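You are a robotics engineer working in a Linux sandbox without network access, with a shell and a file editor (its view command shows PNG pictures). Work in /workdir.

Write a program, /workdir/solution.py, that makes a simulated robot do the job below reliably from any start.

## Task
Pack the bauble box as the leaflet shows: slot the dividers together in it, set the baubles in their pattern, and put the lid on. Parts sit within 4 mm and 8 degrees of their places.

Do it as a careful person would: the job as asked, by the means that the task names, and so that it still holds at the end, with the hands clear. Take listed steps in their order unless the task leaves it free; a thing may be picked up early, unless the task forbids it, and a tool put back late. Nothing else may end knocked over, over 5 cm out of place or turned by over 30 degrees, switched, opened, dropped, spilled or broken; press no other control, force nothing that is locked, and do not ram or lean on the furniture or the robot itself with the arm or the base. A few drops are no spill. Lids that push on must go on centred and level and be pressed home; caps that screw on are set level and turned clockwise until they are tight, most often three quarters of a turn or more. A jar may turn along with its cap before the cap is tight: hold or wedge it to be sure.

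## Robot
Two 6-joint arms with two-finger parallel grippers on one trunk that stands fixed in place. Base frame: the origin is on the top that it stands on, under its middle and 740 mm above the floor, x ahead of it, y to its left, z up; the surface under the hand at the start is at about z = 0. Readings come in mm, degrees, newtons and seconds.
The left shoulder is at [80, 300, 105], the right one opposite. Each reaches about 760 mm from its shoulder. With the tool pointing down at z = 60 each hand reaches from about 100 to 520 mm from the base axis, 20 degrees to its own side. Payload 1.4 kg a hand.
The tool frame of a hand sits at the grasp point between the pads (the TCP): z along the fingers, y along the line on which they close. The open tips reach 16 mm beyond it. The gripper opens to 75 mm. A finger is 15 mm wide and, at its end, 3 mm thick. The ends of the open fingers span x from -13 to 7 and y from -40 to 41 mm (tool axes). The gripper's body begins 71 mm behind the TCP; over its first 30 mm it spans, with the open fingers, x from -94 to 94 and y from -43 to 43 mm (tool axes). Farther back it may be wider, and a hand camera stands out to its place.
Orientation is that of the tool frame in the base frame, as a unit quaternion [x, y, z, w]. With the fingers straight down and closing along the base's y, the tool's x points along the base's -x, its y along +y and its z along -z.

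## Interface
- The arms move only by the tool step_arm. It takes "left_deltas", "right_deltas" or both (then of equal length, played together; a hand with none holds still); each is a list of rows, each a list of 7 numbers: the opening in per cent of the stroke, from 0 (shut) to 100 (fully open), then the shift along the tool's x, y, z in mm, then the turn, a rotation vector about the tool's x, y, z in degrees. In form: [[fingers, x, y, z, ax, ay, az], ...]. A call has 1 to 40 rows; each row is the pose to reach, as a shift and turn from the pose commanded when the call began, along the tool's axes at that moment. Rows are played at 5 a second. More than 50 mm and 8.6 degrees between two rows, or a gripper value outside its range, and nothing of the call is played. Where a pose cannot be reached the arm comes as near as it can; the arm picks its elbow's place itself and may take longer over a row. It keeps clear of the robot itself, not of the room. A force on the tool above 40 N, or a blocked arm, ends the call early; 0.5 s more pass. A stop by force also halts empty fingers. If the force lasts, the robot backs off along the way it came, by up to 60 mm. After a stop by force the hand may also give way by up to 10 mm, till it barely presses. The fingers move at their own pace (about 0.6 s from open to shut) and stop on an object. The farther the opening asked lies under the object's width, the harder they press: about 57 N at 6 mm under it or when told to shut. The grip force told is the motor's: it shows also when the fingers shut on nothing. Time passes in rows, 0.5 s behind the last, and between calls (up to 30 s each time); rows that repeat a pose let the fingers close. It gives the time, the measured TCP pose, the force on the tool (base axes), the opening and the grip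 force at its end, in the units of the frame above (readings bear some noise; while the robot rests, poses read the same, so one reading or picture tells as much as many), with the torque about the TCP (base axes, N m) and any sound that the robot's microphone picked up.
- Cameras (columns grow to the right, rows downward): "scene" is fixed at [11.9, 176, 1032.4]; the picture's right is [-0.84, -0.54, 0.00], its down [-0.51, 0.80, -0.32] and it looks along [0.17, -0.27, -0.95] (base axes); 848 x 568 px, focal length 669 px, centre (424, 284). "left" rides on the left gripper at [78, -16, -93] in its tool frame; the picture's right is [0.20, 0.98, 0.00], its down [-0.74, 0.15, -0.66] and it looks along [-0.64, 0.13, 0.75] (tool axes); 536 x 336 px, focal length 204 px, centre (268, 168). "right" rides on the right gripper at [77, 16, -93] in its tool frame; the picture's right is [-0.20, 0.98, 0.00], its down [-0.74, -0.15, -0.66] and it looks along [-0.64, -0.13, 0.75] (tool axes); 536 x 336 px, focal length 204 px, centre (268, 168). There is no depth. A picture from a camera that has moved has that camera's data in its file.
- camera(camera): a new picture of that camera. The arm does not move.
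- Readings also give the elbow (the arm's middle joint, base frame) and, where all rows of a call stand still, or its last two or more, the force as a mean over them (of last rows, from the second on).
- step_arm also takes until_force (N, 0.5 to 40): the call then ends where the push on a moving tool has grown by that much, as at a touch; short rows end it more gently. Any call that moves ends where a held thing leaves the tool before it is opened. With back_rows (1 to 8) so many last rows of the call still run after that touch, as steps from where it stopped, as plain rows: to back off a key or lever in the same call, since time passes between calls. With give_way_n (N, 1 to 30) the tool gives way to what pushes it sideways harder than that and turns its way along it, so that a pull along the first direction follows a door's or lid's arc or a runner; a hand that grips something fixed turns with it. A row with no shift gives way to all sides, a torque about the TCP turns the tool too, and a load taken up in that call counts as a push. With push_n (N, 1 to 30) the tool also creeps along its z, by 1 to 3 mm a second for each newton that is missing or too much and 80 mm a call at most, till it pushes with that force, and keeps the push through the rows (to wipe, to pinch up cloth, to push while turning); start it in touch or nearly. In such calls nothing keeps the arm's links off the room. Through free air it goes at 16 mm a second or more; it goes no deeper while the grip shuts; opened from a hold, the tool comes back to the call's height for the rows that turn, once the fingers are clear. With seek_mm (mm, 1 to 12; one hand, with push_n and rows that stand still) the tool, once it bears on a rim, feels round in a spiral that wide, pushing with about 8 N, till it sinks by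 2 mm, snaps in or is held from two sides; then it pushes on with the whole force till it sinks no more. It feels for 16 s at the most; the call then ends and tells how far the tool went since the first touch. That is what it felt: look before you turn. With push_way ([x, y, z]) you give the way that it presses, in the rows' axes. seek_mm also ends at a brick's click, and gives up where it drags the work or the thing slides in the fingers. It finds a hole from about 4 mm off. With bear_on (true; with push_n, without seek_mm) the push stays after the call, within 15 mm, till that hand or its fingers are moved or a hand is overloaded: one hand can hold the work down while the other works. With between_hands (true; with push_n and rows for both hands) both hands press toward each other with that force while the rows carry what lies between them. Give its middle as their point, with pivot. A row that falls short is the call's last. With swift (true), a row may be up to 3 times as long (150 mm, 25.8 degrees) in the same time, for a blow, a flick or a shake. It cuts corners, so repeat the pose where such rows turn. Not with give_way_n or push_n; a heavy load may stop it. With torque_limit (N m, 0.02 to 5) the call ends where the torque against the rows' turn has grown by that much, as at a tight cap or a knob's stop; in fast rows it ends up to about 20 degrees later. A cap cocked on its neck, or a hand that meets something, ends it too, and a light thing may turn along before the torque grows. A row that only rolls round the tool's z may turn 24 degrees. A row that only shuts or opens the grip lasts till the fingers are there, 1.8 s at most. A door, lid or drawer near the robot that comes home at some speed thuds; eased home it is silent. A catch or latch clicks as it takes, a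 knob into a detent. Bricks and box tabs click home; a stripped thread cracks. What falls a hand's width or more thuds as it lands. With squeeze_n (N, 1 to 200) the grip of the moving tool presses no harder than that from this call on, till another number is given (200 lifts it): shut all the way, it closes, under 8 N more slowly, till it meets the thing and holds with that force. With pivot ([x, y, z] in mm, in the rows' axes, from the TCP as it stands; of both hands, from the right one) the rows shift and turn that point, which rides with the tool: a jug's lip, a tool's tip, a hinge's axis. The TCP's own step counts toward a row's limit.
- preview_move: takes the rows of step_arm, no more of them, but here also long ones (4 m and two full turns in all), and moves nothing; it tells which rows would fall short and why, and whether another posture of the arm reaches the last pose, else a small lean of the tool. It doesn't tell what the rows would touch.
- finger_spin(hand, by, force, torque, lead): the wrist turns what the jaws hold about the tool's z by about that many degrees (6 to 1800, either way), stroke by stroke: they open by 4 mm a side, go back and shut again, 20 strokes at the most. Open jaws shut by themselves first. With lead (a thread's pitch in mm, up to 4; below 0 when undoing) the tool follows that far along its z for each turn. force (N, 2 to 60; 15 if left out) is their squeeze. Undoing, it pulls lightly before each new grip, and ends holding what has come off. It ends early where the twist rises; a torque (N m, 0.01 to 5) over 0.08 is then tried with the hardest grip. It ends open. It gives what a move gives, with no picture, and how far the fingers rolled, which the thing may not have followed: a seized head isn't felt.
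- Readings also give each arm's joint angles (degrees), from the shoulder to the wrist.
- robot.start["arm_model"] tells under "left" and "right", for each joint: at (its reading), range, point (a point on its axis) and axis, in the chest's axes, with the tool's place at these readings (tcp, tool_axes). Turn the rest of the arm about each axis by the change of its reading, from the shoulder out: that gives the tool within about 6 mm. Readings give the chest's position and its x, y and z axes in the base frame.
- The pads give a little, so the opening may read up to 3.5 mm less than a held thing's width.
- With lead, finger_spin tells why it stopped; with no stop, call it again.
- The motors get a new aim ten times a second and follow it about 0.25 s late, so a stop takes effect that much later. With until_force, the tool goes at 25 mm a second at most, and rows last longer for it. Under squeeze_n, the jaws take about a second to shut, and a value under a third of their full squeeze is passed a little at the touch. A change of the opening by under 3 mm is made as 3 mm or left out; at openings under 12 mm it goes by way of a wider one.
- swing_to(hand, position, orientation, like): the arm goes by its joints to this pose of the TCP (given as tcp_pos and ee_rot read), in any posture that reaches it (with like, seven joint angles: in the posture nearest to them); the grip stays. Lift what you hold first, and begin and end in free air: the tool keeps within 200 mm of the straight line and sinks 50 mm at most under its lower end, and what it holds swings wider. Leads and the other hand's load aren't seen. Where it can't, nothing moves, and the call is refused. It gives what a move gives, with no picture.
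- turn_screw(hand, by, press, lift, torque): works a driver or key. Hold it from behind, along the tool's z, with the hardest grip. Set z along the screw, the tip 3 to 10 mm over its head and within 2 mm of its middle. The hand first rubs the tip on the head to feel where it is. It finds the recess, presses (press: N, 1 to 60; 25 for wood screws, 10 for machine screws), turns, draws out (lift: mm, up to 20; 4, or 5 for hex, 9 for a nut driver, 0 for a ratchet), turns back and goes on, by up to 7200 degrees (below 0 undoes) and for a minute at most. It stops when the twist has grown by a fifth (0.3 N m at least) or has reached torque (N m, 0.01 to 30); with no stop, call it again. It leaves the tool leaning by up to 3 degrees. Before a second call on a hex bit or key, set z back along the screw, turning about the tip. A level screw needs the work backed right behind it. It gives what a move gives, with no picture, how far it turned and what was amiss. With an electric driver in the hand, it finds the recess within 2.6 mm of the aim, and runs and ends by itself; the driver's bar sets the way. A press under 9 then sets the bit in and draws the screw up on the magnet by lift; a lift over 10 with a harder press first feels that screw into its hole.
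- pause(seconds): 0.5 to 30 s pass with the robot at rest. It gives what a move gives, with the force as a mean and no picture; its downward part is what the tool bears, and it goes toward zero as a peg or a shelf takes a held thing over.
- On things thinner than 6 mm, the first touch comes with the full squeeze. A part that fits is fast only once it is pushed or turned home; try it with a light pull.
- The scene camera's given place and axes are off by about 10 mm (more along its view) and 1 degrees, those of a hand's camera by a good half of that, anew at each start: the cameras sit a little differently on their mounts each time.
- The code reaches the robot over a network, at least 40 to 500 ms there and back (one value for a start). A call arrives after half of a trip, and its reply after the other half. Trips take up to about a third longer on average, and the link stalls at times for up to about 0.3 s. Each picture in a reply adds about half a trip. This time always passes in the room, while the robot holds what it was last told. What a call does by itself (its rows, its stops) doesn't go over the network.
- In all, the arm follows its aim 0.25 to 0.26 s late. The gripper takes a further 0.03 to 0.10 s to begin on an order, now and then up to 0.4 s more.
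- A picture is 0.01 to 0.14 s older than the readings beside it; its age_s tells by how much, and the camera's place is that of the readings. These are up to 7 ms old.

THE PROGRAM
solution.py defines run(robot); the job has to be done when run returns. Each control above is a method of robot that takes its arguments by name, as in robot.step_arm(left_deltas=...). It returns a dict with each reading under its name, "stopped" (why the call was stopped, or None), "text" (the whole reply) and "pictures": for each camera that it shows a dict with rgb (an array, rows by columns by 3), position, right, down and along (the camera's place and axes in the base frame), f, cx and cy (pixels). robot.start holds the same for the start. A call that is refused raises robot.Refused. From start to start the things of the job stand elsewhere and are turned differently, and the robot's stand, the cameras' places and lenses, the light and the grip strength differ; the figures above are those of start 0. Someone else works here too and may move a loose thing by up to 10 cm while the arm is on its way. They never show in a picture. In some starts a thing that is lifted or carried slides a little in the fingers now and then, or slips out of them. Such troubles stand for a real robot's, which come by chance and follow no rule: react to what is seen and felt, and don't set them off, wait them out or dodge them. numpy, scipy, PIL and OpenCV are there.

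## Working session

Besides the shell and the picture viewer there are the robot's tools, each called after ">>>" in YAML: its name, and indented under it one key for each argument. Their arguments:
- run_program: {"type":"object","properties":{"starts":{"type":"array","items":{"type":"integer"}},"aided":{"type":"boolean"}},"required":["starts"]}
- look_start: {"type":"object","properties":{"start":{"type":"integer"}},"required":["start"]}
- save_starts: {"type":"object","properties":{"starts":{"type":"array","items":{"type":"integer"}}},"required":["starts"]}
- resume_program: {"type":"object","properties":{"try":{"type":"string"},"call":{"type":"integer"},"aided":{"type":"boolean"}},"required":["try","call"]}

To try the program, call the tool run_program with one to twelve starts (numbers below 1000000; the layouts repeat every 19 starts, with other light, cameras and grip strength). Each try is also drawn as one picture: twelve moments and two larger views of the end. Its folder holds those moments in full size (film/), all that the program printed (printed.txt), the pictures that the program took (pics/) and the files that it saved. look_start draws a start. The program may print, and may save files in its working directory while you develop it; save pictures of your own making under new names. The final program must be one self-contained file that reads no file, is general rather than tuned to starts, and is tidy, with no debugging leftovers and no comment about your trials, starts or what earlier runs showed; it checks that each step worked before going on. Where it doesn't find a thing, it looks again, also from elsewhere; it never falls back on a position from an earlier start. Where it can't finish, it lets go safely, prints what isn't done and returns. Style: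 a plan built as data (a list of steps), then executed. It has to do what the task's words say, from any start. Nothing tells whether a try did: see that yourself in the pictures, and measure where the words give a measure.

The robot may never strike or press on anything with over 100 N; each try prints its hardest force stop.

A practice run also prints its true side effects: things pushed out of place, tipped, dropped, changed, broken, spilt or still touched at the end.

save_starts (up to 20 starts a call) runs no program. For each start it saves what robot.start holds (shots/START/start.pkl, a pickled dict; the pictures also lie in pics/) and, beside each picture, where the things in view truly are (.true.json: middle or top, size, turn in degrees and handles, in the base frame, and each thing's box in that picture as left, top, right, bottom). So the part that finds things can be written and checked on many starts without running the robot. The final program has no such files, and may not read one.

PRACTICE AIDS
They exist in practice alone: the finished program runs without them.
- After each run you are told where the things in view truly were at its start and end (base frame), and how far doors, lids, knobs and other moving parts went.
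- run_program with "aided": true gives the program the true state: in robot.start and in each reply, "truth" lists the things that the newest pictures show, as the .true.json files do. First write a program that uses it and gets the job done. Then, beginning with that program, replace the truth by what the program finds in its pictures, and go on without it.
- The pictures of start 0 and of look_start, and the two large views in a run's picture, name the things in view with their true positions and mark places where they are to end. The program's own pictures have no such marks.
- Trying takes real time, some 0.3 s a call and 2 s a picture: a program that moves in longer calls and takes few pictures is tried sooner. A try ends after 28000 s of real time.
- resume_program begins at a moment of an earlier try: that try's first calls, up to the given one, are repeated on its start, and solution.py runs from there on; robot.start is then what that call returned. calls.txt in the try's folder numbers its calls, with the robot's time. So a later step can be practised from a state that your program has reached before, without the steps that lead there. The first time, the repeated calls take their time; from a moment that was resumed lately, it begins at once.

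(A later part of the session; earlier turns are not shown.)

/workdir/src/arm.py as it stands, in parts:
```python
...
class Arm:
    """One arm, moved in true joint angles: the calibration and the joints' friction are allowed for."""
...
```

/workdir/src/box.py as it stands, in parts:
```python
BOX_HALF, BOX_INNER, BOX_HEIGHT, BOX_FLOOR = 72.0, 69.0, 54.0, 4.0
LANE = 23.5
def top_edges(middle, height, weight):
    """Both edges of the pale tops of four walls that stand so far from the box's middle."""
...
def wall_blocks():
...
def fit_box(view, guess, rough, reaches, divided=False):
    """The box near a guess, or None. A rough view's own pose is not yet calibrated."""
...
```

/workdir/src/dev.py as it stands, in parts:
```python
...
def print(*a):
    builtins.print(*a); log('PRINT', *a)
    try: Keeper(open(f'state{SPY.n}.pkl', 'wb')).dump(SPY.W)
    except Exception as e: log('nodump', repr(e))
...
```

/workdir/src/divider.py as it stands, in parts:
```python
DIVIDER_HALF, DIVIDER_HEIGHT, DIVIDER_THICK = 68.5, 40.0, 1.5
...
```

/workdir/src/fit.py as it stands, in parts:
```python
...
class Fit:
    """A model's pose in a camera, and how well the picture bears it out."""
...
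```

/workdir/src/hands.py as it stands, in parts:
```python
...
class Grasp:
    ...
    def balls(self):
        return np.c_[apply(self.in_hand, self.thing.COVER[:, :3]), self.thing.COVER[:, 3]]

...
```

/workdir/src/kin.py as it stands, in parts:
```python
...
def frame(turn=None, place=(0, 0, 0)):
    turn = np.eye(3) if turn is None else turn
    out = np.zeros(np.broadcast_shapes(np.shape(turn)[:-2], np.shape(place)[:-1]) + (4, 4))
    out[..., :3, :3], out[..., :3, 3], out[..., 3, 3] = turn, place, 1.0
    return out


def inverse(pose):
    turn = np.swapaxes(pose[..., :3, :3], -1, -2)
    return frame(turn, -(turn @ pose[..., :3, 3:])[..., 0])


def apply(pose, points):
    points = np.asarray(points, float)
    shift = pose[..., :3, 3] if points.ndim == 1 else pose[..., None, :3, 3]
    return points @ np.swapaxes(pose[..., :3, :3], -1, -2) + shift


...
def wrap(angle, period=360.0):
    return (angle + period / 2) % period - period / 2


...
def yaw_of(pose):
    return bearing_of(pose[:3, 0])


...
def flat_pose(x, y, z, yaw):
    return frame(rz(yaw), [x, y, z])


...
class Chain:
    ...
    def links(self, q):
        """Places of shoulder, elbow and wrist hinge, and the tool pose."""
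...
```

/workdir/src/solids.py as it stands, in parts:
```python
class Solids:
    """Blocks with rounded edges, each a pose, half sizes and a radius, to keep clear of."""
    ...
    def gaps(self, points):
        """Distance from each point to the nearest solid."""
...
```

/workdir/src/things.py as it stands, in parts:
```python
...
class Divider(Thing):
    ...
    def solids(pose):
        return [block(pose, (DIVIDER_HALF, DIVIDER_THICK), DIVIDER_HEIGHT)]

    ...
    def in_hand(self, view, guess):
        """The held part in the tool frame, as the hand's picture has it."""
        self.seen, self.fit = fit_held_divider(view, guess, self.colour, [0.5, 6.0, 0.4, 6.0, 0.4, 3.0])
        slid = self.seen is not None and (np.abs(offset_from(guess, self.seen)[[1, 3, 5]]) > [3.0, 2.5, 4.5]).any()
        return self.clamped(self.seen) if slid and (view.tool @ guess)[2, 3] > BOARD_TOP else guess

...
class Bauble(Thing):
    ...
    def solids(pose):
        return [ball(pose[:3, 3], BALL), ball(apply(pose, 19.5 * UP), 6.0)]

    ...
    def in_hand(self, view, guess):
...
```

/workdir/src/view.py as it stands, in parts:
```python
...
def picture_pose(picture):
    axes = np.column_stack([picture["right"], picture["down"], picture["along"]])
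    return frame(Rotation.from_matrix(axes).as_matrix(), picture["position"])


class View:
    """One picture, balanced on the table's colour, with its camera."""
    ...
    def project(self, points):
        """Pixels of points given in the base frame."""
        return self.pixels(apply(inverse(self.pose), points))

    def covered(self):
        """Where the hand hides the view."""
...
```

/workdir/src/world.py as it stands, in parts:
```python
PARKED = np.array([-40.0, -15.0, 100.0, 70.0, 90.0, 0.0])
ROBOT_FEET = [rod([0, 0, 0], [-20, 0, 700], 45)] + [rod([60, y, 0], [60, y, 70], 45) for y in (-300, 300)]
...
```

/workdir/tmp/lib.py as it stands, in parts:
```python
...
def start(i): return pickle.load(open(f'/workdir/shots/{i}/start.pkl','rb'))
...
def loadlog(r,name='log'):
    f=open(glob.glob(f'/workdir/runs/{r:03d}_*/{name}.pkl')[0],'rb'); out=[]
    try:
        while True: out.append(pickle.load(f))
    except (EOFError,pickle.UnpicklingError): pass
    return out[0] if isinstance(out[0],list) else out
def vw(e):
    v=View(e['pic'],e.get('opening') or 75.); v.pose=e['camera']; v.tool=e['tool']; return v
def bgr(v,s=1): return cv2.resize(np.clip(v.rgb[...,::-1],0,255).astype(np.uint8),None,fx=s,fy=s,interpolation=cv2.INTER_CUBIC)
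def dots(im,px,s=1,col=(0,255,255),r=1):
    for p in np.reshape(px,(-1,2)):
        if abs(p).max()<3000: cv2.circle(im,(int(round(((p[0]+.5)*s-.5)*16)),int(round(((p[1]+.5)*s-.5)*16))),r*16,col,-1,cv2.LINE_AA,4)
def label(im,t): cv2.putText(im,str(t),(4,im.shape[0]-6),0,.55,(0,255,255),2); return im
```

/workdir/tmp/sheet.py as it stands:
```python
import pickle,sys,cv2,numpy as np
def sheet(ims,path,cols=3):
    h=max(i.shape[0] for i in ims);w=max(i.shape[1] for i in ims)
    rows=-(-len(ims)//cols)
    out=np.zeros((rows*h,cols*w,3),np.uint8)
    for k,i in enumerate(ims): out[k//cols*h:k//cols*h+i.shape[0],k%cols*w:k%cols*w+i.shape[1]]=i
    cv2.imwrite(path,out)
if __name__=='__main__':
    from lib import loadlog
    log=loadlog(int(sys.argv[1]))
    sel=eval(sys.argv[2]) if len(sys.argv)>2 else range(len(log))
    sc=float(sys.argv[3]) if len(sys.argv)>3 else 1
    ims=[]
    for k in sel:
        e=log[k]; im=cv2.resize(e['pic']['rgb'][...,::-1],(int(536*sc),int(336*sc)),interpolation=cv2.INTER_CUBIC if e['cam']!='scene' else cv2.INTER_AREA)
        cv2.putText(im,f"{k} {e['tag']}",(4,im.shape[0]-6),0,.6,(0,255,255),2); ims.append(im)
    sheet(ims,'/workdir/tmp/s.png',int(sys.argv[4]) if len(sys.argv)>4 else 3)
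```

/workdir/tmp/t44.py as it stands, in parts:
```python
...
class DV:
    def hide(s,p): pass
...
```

```bash
cd /workdir/tmp && python3 -c "
import cv2,numpy as np,glob
a=cv2.imread('/workdir/runs/022_start31/film/05_287s.png'); b=cv2.imread(sorted(glob.glob('/workdir/runs/022_start36/film/*'))[-3])
print(a.shape, sorted(glob.glob('/workdir/runs/022_start36/film/*')))
cv2.imwrite('s.png',np.hstack([a,b]))"
```

```text
(400, 640, 3) ['/workdir/runs/022_start36/film/00_0s.png', '/workdir/runs/022_start36/film/01_39s.png', '/workdir/runs/022_start36/film/02_77s.png', '/workdir/runs/022_start36/film/03_113s.png', '/workdir/runs/022_start36/film/04_161s.png', '/workdir/runs/022_start36/film/05_225s.png', '/workdir/runs/022_start36/film/06_285s.png', '/workdir/runs/022_start36/film/07_399s.png', '/workdir/runs/022_start36/film/08_554s.png', '/workdir/runs/022_start36/film/09_725s.png', '/workdir/runs/022_start36/film/10_805s.png', '/workdir/runs/022_start36/film/11_896s.png']
```

View /workdir/tmp/s.png

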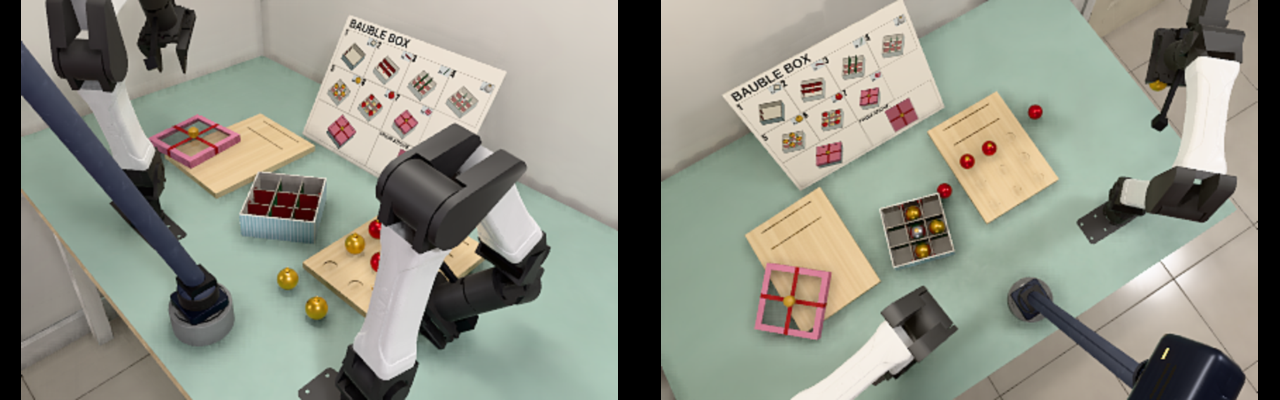

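```bash
cd /workdir/tmp && cat > t72.py <<'E'
from lib import *
ims=[]
for i in range(19):
    p=start(i)['pictures']['scene']
    print(i,np.round(p['position']))
    v=View(p); v.pose=picture_pose(p)
    im=bgr(v)
    for x,col in ((0,(0,255,255)),(50,(0,0,255))):
        pts=np.array([[x,0,z] for z in range(0,701,50)],float)
        dots(im,v.project(pts),1,col,3)
    ims.append(label(cv2.resize(im,(424,284)),i))
while len(ims)%4: ims.append(ims[0]*0)
cv2.imwrite('s.png',np.vstack([np.hstack(ims[k:k+4]) for k in range(0,len(ims),4)]))
E
python3 t72.py
```

```text
0 [  12.  176. 1032.]
1 [-168. -351.  856.]
2 [-287.  363. 1382.]
3 [ -966. -1303.  1480.]
4 [-180. -544. 1221.]
5 [-46. 466. 912.]
6 [-85.  27. 621.]
7 [-223. -486.  772.]
8 [ -98. -419.  845.]
9 [-267.  185. 1386.]
10 [ -78. -492.  844.]
11 [-118.  537.  886.]
12 [-397. -500. 1199.]
13 [  53.  186. 1130.]
14 [-596. -615.  826.]
15 [ -752. -1246.  1529.]
16 [-111. -490.  770.]
17 [-174. -277.  946.]
18 [-235.  462.  925.]
```

View /workdir/tmp/s.png

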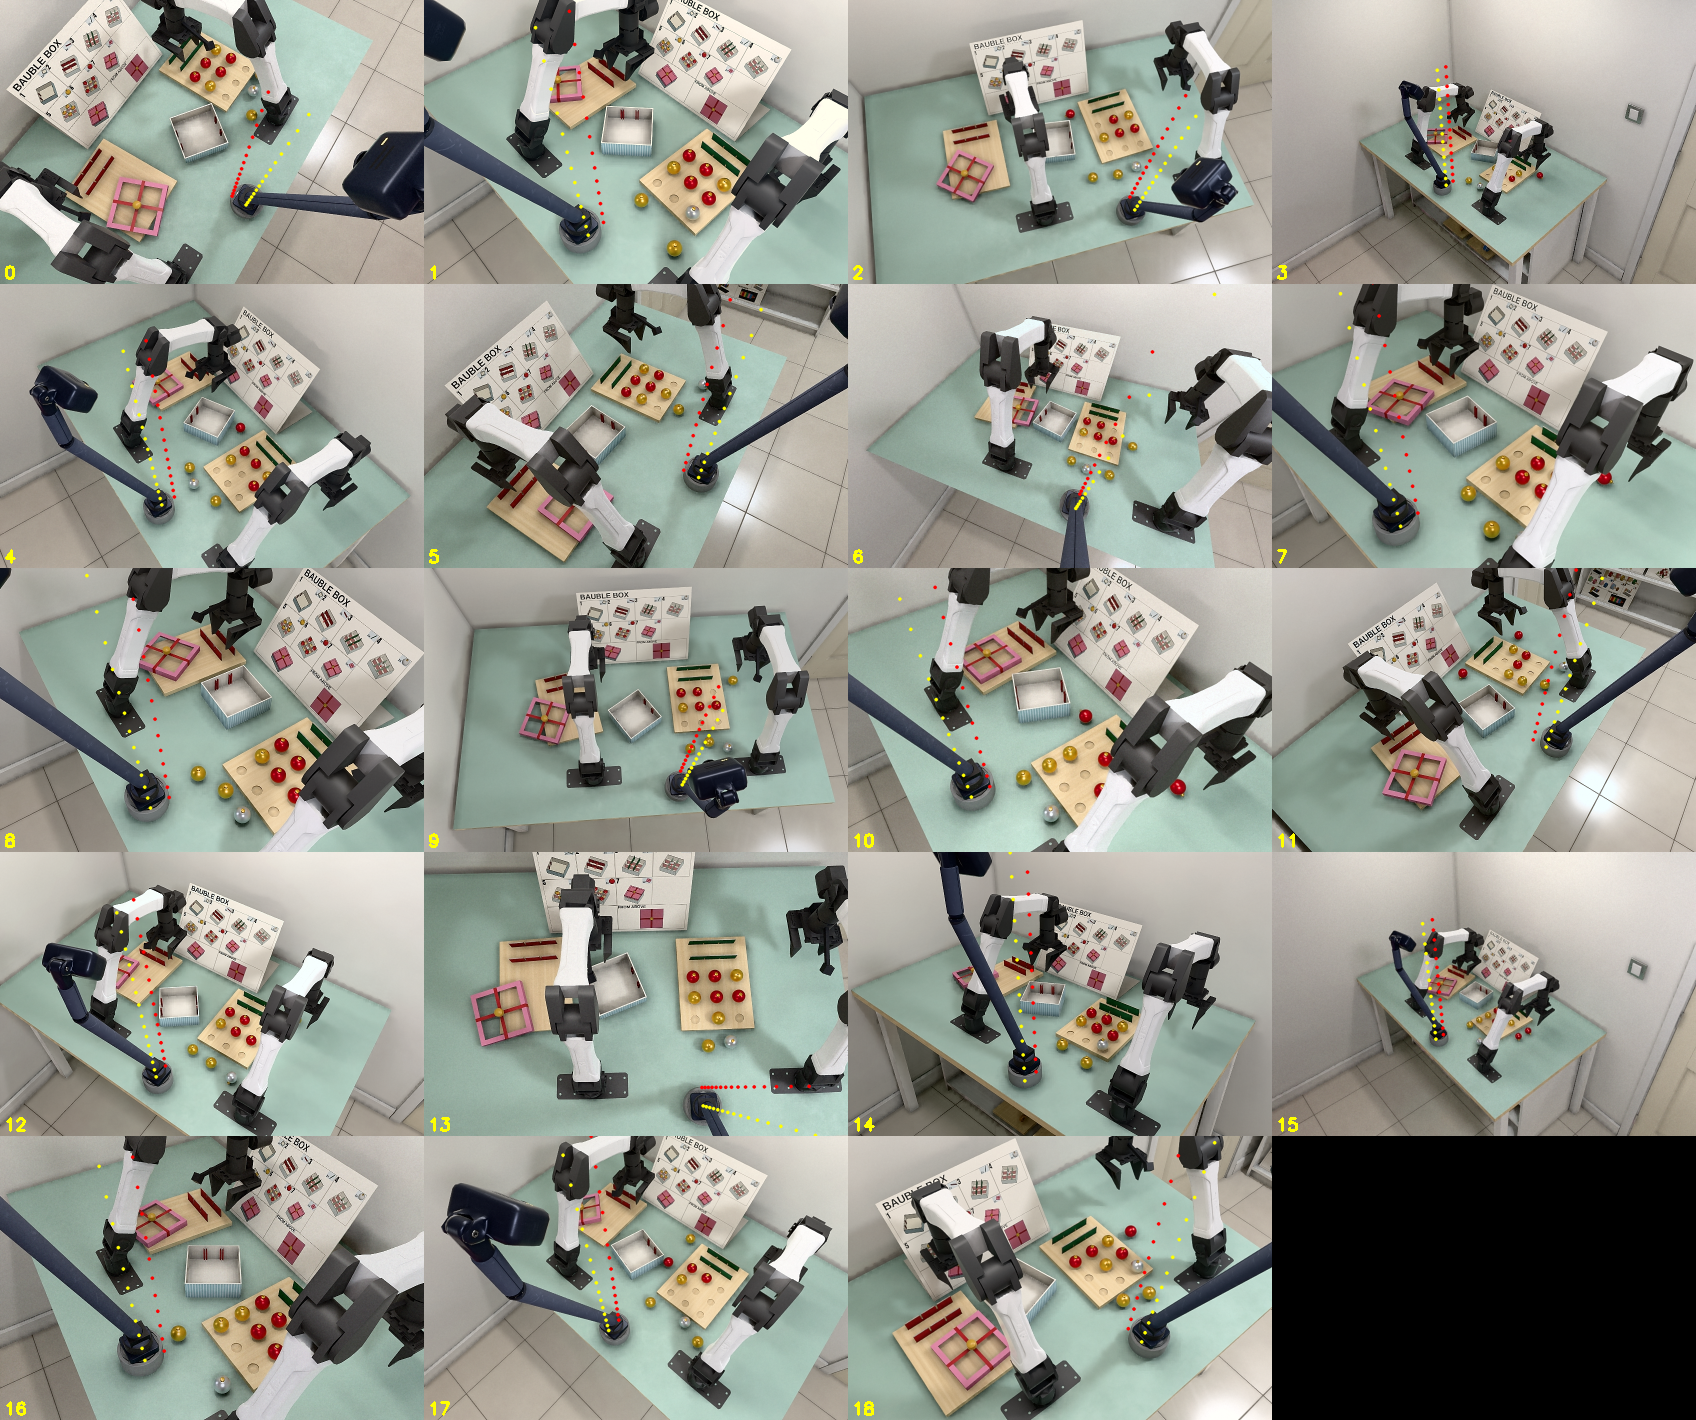

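```bash
cd /workdir/tmp && cat > t73.py <<'E'
from lib import *
class R: start=start(0)
A={s:Arm(R,s) for s in ('left','right')}
ev=[('right',[79.,26.7,51.3,64.8,65.8,4.1],75),('right',[83.7,21.9,73.3,42.,69.1,-51.7],75),('left',[84.8,46.8,54.6,63.8,115.1,61.8],50),('right',[82.9,29.6,65.9,52.4,79.1,22.],75),('right',[79.1,39.9,52.3,50.5,69.7,-51.1],75)]
for s,q,o in ev:
    a=A[s]; f=A['left' if s=='right' else 'right']; q=np.array(q)
    S=f.solids(PARKED)
    tool=a.chain.tool(q); B=a.balls(o); _,el,hi,_=a.chain.links(q)
    for i,so in enumerate(S):
        g=Solids([so]).gaps(apply(tool,B[:,:3]))-B[:,3]
        print(s,i,'hand',g.min().round(0),B[g.argmin()],'hinge',(Solids([so]).gaps(hi[None])-70).round(0))
    g=Solids(ROBOT_FEET).gaps(apply(tool,B[:,:3]))-B[:,3]; print('  feet',g.min().round(0))
E
python3 t73.py
```

```text
right 0 hand 31.0 [-66.  49. -50.  12.] hinge [inf]
right 1 hand 28.0 [-66.  49. -50.  12.] hinge [inf]
right 2 hand inf [-80. -50. -80.  16.] hinge [inf]
right 3 hand 119.0 [-66. -49. -50.  12.] hinge [inf]
  feet 18.0
right 0 hand 13.0 [-66. -49. -50.  12.] hinge [inf]
right 1 hand 28.0 [-80. -50. -80.  16.] hinge [inf]
right 2 hand inf [-80. -50. -80.  16.] hinge [inf]
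right 3 hand 108.0 [-35. -49. -50.  12.] hinge [inf]
  feet 71.0
left 0 hand 17.0 [ -5. -50. -80.  16.] hinge [20.]
left 1 hand 87.0 [ -44.    0. -166.   44.] hinge [27.]
left 2 hand inf [-80. -50. -80.  16.] hinge [inf]
left 3 hand 91.0 [-80. -50. -80.  16.] hinge [inf]
  feet 36.0
right 0 hand 4.0 [-66.  49. -50.  12.] hinge [inf]
right 1 hand 47.0 [-80.  50. -80.  16.] hinge [inf]
right 2 hand inf [-80. -50. -80.  16.] hinge [inf]
right 3 hand 111.0 [-80. -17. -80.  16.] hinge [inf]
  feet 7.0
right 0 hand 13.0 [-80.  17. -80.  16.] hinge [inf]
right 1 hand 70.0 [-80.  17. -80.  16.] hinge [inf]
right 2 hand 148.0 [-80. -50. -80.  16.] hinge [inf]
right 3 hand 43.0 [-80. -50. -80.  16.] hinge [inf]
  feet 49.0
```

```bash
cd /workdir/tmp && cat ../src/fit.py; grep -n -A14 "fourth corner\|third corner" ../runs/022_start20/dev.txt | tail -60 | cut -c1-220
```

```text
class Edge:
    """A straight edge of a model; its colour lies on the side opposite to 'out'."""

    def __init__(self, a, b, out, colour, brighter, weight=1.0, spacing=3.0):
        self.a, self.b, self.out = np.array(a, float), np.array(b, float), np.array(out, float)
        self.colour, self.brighter, self.weight, self.spacing = colour, brighter, weight, spacing


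def shadowed(points, eye, blocks):
    """Which points are hidden from the eye by blocks given as (low corner, high corner)."""
    if not len(blocks):
        return np.zeros(len(points), bool)
    blocks = np.asarray(blocks, float)
    way = (points - eye)[:, None, :]
    way = np.where(np.abs(way) < 1e-6, 1e-6, way)
    first, second = (blocks[:, 0] + 0.15 - eye) / way, (blocks[:, 1] - 0.15 - eye) / way
    enter, leave = np.minimum(first, second).max(axis=2), np.maximum(first, second).min(axis=2)
    return ((enter < leave) & (enter < 1.0) & (leave > 0.0)).any(axis=1)


def edge_samples(view, pose, edge, blocks=(), covered=None):
    """Model points along an edge that are in sight, with their pixels and outward normals."""
    ends = apply(pose, [edge.a, edge.b])
    if ends[:, 2].max() < 25.0:
        return None
    length = np.linalg.norm(np.diff(view.pixels(np.c_[ends[:, :2], np.maximum(ends[:, 2], 25.0)]), axis=0))
    count = int(np.clip(length / edge.spacing, 2, 60))
    points = edge.a + np.outer((np.arange(count) + 0.5) / count, edge.b - edge.a)
    seen = apply(pose, points)
    pixels = view.pixels(seen)
    keep = (seen[:, 2] > 25.0) & view.inside(pixels) & ~shadowed(points, inverse(pose)[:3, 3], blocks)
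    if covered is not None:
        keep &= sample(covered, pixels) < 0.3
    if keep.sum() < 2 or length < 3.0:
        return None
    points, pixels = points[keep], pixels[keep]
    along = unit(pixels[-1] - pixels[0])
    normal = np.array([-along[1], along[0]])
    outward = view.pixels(apply(pose, points[len(points) // 2] + 0.1 * edge.out)) - pixels[len(points) // 2]
    return points, pixels, normal * (1.0 if normal @ outward > 0 else -1.0)


def edge_response(view, edge, pixels, normal, reach):
    """Strength of the wanted edge at each offset along the normal."""
    offsets = np.arange(-reach - 1.5, reach + 1.51, 0.5)
    spots = pixels[:, None, :] + offsets[None, :, None] * normal
    along = np.array([normal[1], -normal[0]])
    image = view.rosy if edge.colour == "pink" else view.grey
    grey = sum(sample(image, spots + k * along) for k in (-1.0, 0.0, 1.0)) / 3.0
    step = (grey[:, 1:-5] + grey[:, 2:-4] - grey[:, 4:-2] - grey[:, 5:-1]) / (2.0 * view.level)
    step = step * edge.brighter if edge.brighter else np.abs(step)
    shade = sample(view.shade(edge.colour), spots)
    gate = np.maximum(shade[:, :-6], shade[:, 1:-5])
    gate = cv2.dilate(gate, np.ones((1, 3), np.uint8))
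    gate = gate * view.inside(spots[:, 3:-3], 1.0)
    return offsets[3:-3], step, gate


def match_edges(view, pose, edges, reach, blocks=(), covered=None, whole=False):
    """Finds the edges in the picture: rows of model point, normal, target offset, weight and edge number."""
    rows, looked = [], np.zeros(len(edges))
    for number, edge in enumerate(edges):
        found = edge_samples(view, pose, edge, blocks, covered)
        if found is None:
            continue
        points, pixels, normal = found
        looked[number] = len(points)
        offsets, step, gate = edge_response(view, edge, pixels, normal, reach)
        score = np.maximum(step, 0.0) * gate
        index = np.arange(len(points))
        if whole and len(points) >= 6:
            ends = np.arange(0, len(offsets), 2)
            share = np.linalg.norm(pixels - pixels[0], axis=1) / np.linalg.norm(pixels[-1] - pixels[0])
            path = np.rint(ends[:, None, None] * (1 - share) + ends[None, :, None] * share).astype(int)
            total = np.minimum(cv2.dilate(score, np.ones((1, 3), np.uint8)), 0.2)[index, path].sum(axis=2)
            total *= 1.0 - 0.15 * (offsets[ends, None] ** 2 + offsets[None, ends] ** 2) / reach ** 2
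            line = path[np.unravel_index(np.argmax(total), total.shape)]
            score = score * (np.abs(np.arange(len(offsets)) - line[:, None]) <= 3)
        best = np.argmax(np.sqrt(score) * (1.0 - 0.5 * (offsets / reach) ** 2), axis=1)
        best = np.clip(best, 1, len(offsets) - 2)
        for _ in range(2):
            best = np.clip(best + np.argmax(step[index[:, None], best[:, None] + [-1, 0, 1]], axis=1) - 1,
                           1, len(offsets) - 2)
        before, peak, after = (step[index, best + k] for k in (-1, 0, 1))
        good = (score[index, best] > 0.03) & (peak >= before) & (peak >= after)
        shift = offsets[best] + 0.25 * (after - before) / np.maximum(2 * peak - before - after, 1e-6)
        weight = edge.weight * np.minimum(score[index, best] / 0.1, 1.0)
        rows.append(np.c_[points, np.tile(normal, (len(points), 1)), pixels @ normal + shift, weight,
                          np.full(len(points), number)][good])
    return (np.vstack(rows) if rows else np.zeros((0, 8))), looked


def misses(view, pose, rows):
    return np.sum(view.pixels(apply(pose, rows[:, :3])) * rows[:, 3:5], axis=1) - rows[:, 5]


def solve_pose(view, pose, rows, prior, spread, scale):
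    """Robust least squares for the model's pose in the camera; also gives its covariance."""
    stiff = np.diag(1.0 / np.asarray(spread, float) ** 2)
    total = stiff
    for tolerance in (4 * scale, 2 * scale, scale, scale, scale):
        miss = misses(view, pose, rows)
        seen = apply(pose, rows[:, :3])
        slope = np.c_[rows[:, 3:5], -np.sum(rows[:, 3:5] * seen[:, :2], axis=1) / seen[:, 2]]
        slope = (slope * view.f / seen[:, 2:]) @ pose[:3, :3]
        jacobian = np.c_[np.radians(np.cross(rows[:, :3], slope)), slope]
        weight = 2.0 * rows[:, 6] / (1.0 + (miss / tolerance) ** 2) ** 2
        total = jacobian.T @ (jacobian * weight[:, None]) + stiff
        pose = pose @ twist(-np.linalg.solve(total, jacobian.T @ (weight * miss) + stiff @ offset_from(prior, pose)))
    return pose, np.linalg.inv(total)


class Fit:
    """A model's pose in a camera, and how well the picture bears it out."""

    def __init__(self, view, pose, edges, spread, reaches, covered=None, blocks=(), prior=None):
        prior = pose if prior is None else prior
        for reach in reaches:
            wanted = edges(pose) if callable(edges) else edges
            rows, looked = match_edges(view, pose, wanted, reach, blocks, covered, whole=reach > 3)
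            pose, self.covariance = solve_pose(view, pose, rows, prior, spread, 0.5 + 0.12 * reach)
        self.view, self.pose, self.rows, self.looked = view, pose, rows, looked
        self.good = np.abs(misses(view, pose, rows)) < 0.9
        self.hits = np.bincount(rows[self.good, 7].astype(int), minlength=len(looked))
        self.support = self.hits.sum() / max(looked.sum(), 1.0)
        self.place = view.pose @ pose
181: 608.7 #336 p78 STEP red bauble in the third corner None
182- 612.2 #338 p79     refit True [ 293.7 -163.1   30.1] | est-true [-1.3  0.9  0.1] tilt 0/0 raw 0 ev 2.99 True 1.0 0.98 0.97
183- 612.2 #338 p79   inspect the red bauble True [ 293.7 -163.1   30.1] | est-true [-1.3  0.9  0.1] tilt 0/0
184- 621.0 #341 p80     refit True [ 298.  -166.    29.7] | est-true [ 3.  -2.  -0.3] tilt 0/0 raw 0 ev 4.37 True 1.0 0.88 0.88
185- 627.5 #345 p80      down [ 0.9 -1.1  1.5]
186- 630.1 #348 p81     held open 7.7 [13.6  0.2 34.6] | est-true [0.5 1.  0.8] tilt 0/1 
187- 633.0 #349 p81   pick None left the red bauble cost 3 rel 26 open 7.7 [63.7 47.3 39.5 68.2 90.4  3.7]
188- 636.1 #351 p82     held open 7.7 [12.9  0.2 34.2] | est-true [0.2 0.1 0.1] tilt 0/1 
189- 636.1 #351 p82     box [299.7 146.9   2.3] yaw 42.5 tilt 0.9 lanes 1.2 ([302.0, 147.0, 27.0], -138.0)
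190- 636.1 #351 p82   over True [ 27.2   0.9 105.6  49.   89.1  -0.2]
191- 643.9 #356 p82      down [ 0.   0.3 -0.6]
192- 657.2 #364 p85   sits False (np.float64(33.86487264084757), np.float64(1.4415317903384708)) SLOT| est-true [-4.6 -0.5  0. ] tilt 0/20
193: 657.2 #364 p85 STEP red bauble in the fourth corner EXC
194: 657.2 #364 p85 PRINT red bauble in the fourth corner: the red bauble in the fourth corner doesn't sit right
195- 660.9 #365 p85   recover None
196- 663.9 #367 p86     refit True [371.4 143.6  22.4] | est-true [-0.5 -0.5  0.2] tilt 22/20 raw 22 ev 2.82 True 1.0 0.88 0.81
197- 663.9 #367 p86   inspect the red bauble True [371.4 143.6  22.4] | est-true [-0.5 -0.5  0.2] tilt 22/20
198- 663.9 #367 p86   relay False
199: 663.9 #367 p86 STEP red bauble in the fourth corner EXC
200: 663.9 #367 p86 PRINT red bauble in the fourth corner: no hand can take the red bauble to its place
201- 670.1 #368 p86   recover None
202- 673.2 #370 p87     refit True [371.5 143.8  22.4] | est-true [-0.4 -0.3  0.2] tilt 22/20 raw 22 ev 6.22 True 1.0 0.97 0.8
203- 673.2 #370 p87   inspect the red bauble True [371.5 143.8  22.4] | est-true [-0.4 -0.3  0.2] tilt 22/20
204- 673.2 #370 p87   relay False
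205: 673.2 #370 p87 STEP red bauble in the fourth corner EXC
206: 673.2 #370 p87 PRINT red bauble in the fourth corner: no hand can take the red bauble to its place
207- 679.5 #371 p87   recover None
208- 682.5 #373 p88     refit True [371.5 143.6  22.5] | est-true [-0.4 -0.5  0.3] tilt 22/20 raw 22 ev 9.56 True 1.0 0.98 0.81
209- 682.5 #373 p88   inspect the red bauble True [371.5 143.6  22.5] | est-true [-0.4 -0.5  0.3] tilt 22/20
210- 682.5 #373 p88   relay False
211: 682.5 #373 p88 STEP red bauble in the fourth corner EXC
212: 682.5 #373 p88 PRINT red bauble in the fourth corner: no hand can take the red bauble to its place
213- 688.8 #374 p88   recover None
214- 691.8 #376 p89     refit True [371.2 143.7  22.4] | est-true [-0.6 -0.4  0.2] tilt 22/20 raw 22 ev 12.95 True 1.0 0.92 0.8
215- 691.8 #376 p89   inspect the red bauble True [371.2 143.7  22.4] | est-true [-0.6 -0.4  0.2] tilt 22/20
216- 691.8 #376 p89   relay False
217: 691.8 #376 p89 STEP red bauble in the fourth corner EXC
218: 691.8 #376 p89 PRINT red bauble in the fourth corner: no hand can take the red bauble to its place
219- 698.3 #377 p89   recover None
220- 701.4 #379 p90     refit True [371.2 143.5  22.4] | est-true [-0.6 -0.6  0.2] tilt 22/20 raw 22 ev 16.34 True 1.0 1.0 0.8
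221- 701.4 #379 p90   inspect the red bauble True [371.2 143.5  22.4] | est-true [-0.6 -0.6  0.2] tilt 22/20
222- 701.4 #379 p90   relay False
223: 701.4 #379 p90 STEP red bauble in the fourth corner EXC
224: 701.4 #379 p90 PRINT red bauble in the fourth corner: no hand can take the red bauble to its place
225- 707.4 #380 p90   recover None
226- 710.3 #382 p91     refit True [371.5 143.7  22.4] | est-true [-0.4 -0.5  0.2] tilt 22/20 raw 22 ev 19.74 True 1.0 1.0 0.8
227- 710.3 #382 p91   inspect the red bauble True [371.5 143.7  22.4] | est-true [-0.4 -0.5  0.2] tilt 22/20
228- 710.3 #382 p91   relay False
229: 710.3 #382 p91 STEP red bauble in the fourth corner EXC
230: 710.3 #382 p91 PRINT red bauble in the fourth corner: no hand can take the red bauble to its place
231- 716.0 #383 p91   recover None
232- 718.9 #385 p92     refit True [371.6 143.7  22.4] | est-true [-0.2 -0.4  0.2] tilt 23/20 raw 23 ev 22.93 True 1.0 0.98 0.81
233- 718.9 #385 p92   inspect the red bauble True [371.6 143.7  22.4] | est-true [-0.2 -0.4  0.2] tilt 23/20
234- 718.9 #385 p92   relay False
235: 718.9 #385 p92 STEP red bauble in the fourth corner EXC
236: 718.9 #385 p92 PRINT red bauble in the fourth corner: no hand can take the red bauble to its place
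237: 725.0 #386 p92 PRINT Not done: red bauble in the fourth corner; pink lid on the box
```

```bash
cd /workdir/tmp && cat t62.py; cat > t74.py <<'E'
from lib import *
import glob
rows=[]
for run in [2219,2220,2225,2227,2229,2231,2232,2234,2235,2236,2237,2102,2103,2104,2105,2106,2107,2109,2111]:
    L=loadlog(run)
    for i,e in enumerate(L):
        if not e['tag'].endswith('bring_over') or not e['held'] or 'bauble' not in e['held'][0]: continue
        B=[t for t in e['truth'] if t['name']=='bauble box']
        if not B: continue
        yaw=yaw_of(e['box']); true=flat_pose(*B[0]['centre'][:2],0,yaw+wrap(B[0]['yaw']-yaw,90))
        held=apply(e['tool'],e['held'][1][:3,3])
        T=[t for t in e['truth'] if 'bauble' in t['name'] and 'box' not in t['name']]
        t=min(T,key=lambda t:np.linalg.norm(t['centre']-held))
        v=vw(e); g=Bauble(e['held'][0].split()[1],frame(),1.).in_hand(v,e['held'][1])
        v.hide(apply(v.tool@g,Bauble.CORNERS))
        herr=apply(v.tool,g[:3,3])+[0,0,3]-t['centre']
        cell=np.r_[np.round(apply(inverse(true),held)[:2]/47)*47,22]
        rows.append(dict(run=run,i=i,view=v,box=e['box'],true=true,cell=cell,herr=herr))
pickle.dump([{k:v for k,v in r.items() if k!='view'}|dict(g=None) for r in rows],open('hov.pkl','wb'))
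def ev(f):
    out=[]
    for r in rows:
        fit=f(r['view'],r['box'])
        if fit is None: out.append([np.nan]*3); continue
        out.append(apply(fit,r['cell'])-apply(r['true'],r['cell'])-r['herr'])
    out=np.array(out); h=np.hypot(out[:,0],out[:,1])
    print('n',len(out),'none',np.isnan(h).sum(),'rms xy',np.sqrt(np.nanmean(h**2)).round(2),'max',np.sort(h[~np.isnan(h)])[-5:],'z mean',np.nanmean(out[:,2]).round(2),'sd',np.nanstd(out[:,2]).round(2),'range',np.nanmin(out[:,2]).round(1),np.nanmax(out[:,2]).round(1))
    return out
def cur(v,b):
    fit=fit_box(v,b,False,(10,5,3,2),True) or fit_box(v,b,False,(10,5,3,2)); return fit and fit.place
def var(spread):
    def f(v,b):
        edges=top_edges(BOX_HALF-1.5,BOX_HEIGHT,1.0)+top_edges(LANE,BOX_FLOOR+DIVIDER_HEIGHT,0.5)
        return Fit(v,inverse(v.pose)@b,edges,spread,(10,5,3,2),v.covered(),wall_blocks()).place
    return f
a=ev(cur); ev(lambda v,b:b)
for s in ([.2,.2,10,30,30,1.2],[.1,.1,10,30,30,.5],[.2,.2,10,30,30,.3],[.4,.4,10,30,30,.2],[.05,.05,10,30,30,.1]): print(s); ev(var(s))
ev(lambda v,b:(lambda p: None if p is None else (p+b)/2)(cur(v,b)))
E
python3 t74.py
```

```text
from lib import *
import re
rows=[]
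for s in (3,4,5,6,7,9,11,2):
    L=loadlog(2100+s); txt=[l for l in open(f'/workdir/runs/{2100+s}_l/dev.txt')]
    for i,e in enumerate(L):
        if e['tag'].endswith('bring_over') and e['held'] and 'bauble' in e['held'][0] and L[i+1]['tag'].count('sits'):
            j=i
            while not L[j]['tag'].endswith('pick'): j-=1
            p=L[j]; col=e['held'][0].split()[1]
            B=Bauble(col,frame(),1)
            g0=p['held'][1]; v0=vw(p); v1=vw(e); used=B.in_hand(v1,e['held'][1])
            s0=Sphere(v0,apply(v0.tool,g0[:3,3]),col,0.3); s1=Sphere(v1,apply(v1.tool,used[:3,3]),col,0.3)
            after=[l for l in txt if int(l.split()[2][1:])>=i+1] if False else [l for l in txt if re.match(r'\s*[\d.]+ #\d+ p(\d+)',l) and int(re.match(r'\s*[\d.]+ #\d+ p(\d+)',l).group(1))>=i+1]
            num=lambda l:np.array([float(x) for x in re.findall(r'\[([^\]]*)\]',l)[-1].split()])
            down=num([l for l in after if ' down ' in l][0]); slot=-num([l for l in after if 'SLOT' in l][0])
            # better truth: all later pictures
            tool=e['tool']; fw=unit(tool[:3,2]*[1,1,0]); A=np.array([fw,np.cross(UP,fw),UP])
            up=v0.tool[2,:3]  # world up in tool frame at grasp
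            eye=apply(inverse(v0.tool),v0.pose[:3,3]); alts={}
            for nm,sp,v in (('0',s0,v0),('1',s1,v1)):
                ray=v.tool[:3,:3].T@sp.ray; t=((FINGER_END*[1,0,1]-eye)@up-19.8)/(ray@up)
                alts['contact'+nm]=eye+t*ray; alts['free'+nm]=apply(inverse(v.tool),sp.free)
            alts['guess']=g0[:3,3]
            d={k:A@(tool[:3,:3]@(a-used[:3,3])) for k,a in alts.items()}
            rows.append((s,e['cam'],col,A@slot,A@down,d,angle_between(tool[:3,2],-UP)))
            print(s,e['cam'][0],col[0],f'{rows[-1][-1]:.0f}','err',(A@slot)[:2],'down',A@down,*[f'{k} {x[0]:5.1f}' for k,x in d.items()])
pickle.dump(rows,open('rows.pkl','wb'))
E=np.array([r[3] for r in rows]); D=np.array([r[4] for r in rows])
print('mean',E.mean(0),'rms',np.sqrt((E**2).mean(0)),'minus down',(E-D).mean(0),(E-D).std(0))
for k in rows[0][5]:
    X=np.array([r[5][k] for r in rows]); print(k,'mean',X.mean(0),'std after',(E-D-X).std(0), 'corr',np.corrcoef((E-D)[:,0],X[:,0])[0,1].round(2))
n 168 none 0 rms xy 1.07 max [2.12 2.24 2.31 2.32 2.65] z mean -0.76 sd 0.71 range -4.2 1.5
n 168 none 0 rms xy 1.42 max [2.78 2.85 2.96 3.   3.16] z mean -0.53 sd 0.65 range -2.6 1.0
[0.2, 0.2, 10, 30, 30, 1.2]
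n 168 none 0 rms xy 1.04 max [1.87 1.91 2.23 2.29 2.61] z mean -0.74 sd 0.61 range -2.7 0.9
[0.1, 0.1, 10, 30, 30, 0.5]
n 168 none 0 rms xy 1.04 max [1.85 1.95 2.17 2.25 2.56] z mean -0.71 sd 0.58 range -2.1 0.8
[0.2, 0.2, 10, 30, 30, 0.3]
n 168 none 0 rms xy 1.04 max [1.9  2.04 2.2  2.26 2.5 ] z mean -0.69 sd 0.58 range -2.2 0.8
[0.4, 0.4, 10, 30, 30, 0.2]
n 168 none 0 rms xy 1.06 max [1.97 2.07 2.21 2.23 2.37] z mean -0.65 sd 0.61 range -2.4 0.8
[0.05, 0.05, 10, 30, 30, 0.1]
n 168 none 0 rms xy 1.04 max [2.01 2.06 2.16 2.19 2.23] z mean -0.6 sd 0.6 range -2.3 0.9
n 168 none 0 rms xy 1.07 max [2.05 2.09 2.27 2.29 2.43] z mean -0.64 sd 0.61 range -2.4 0.9
```

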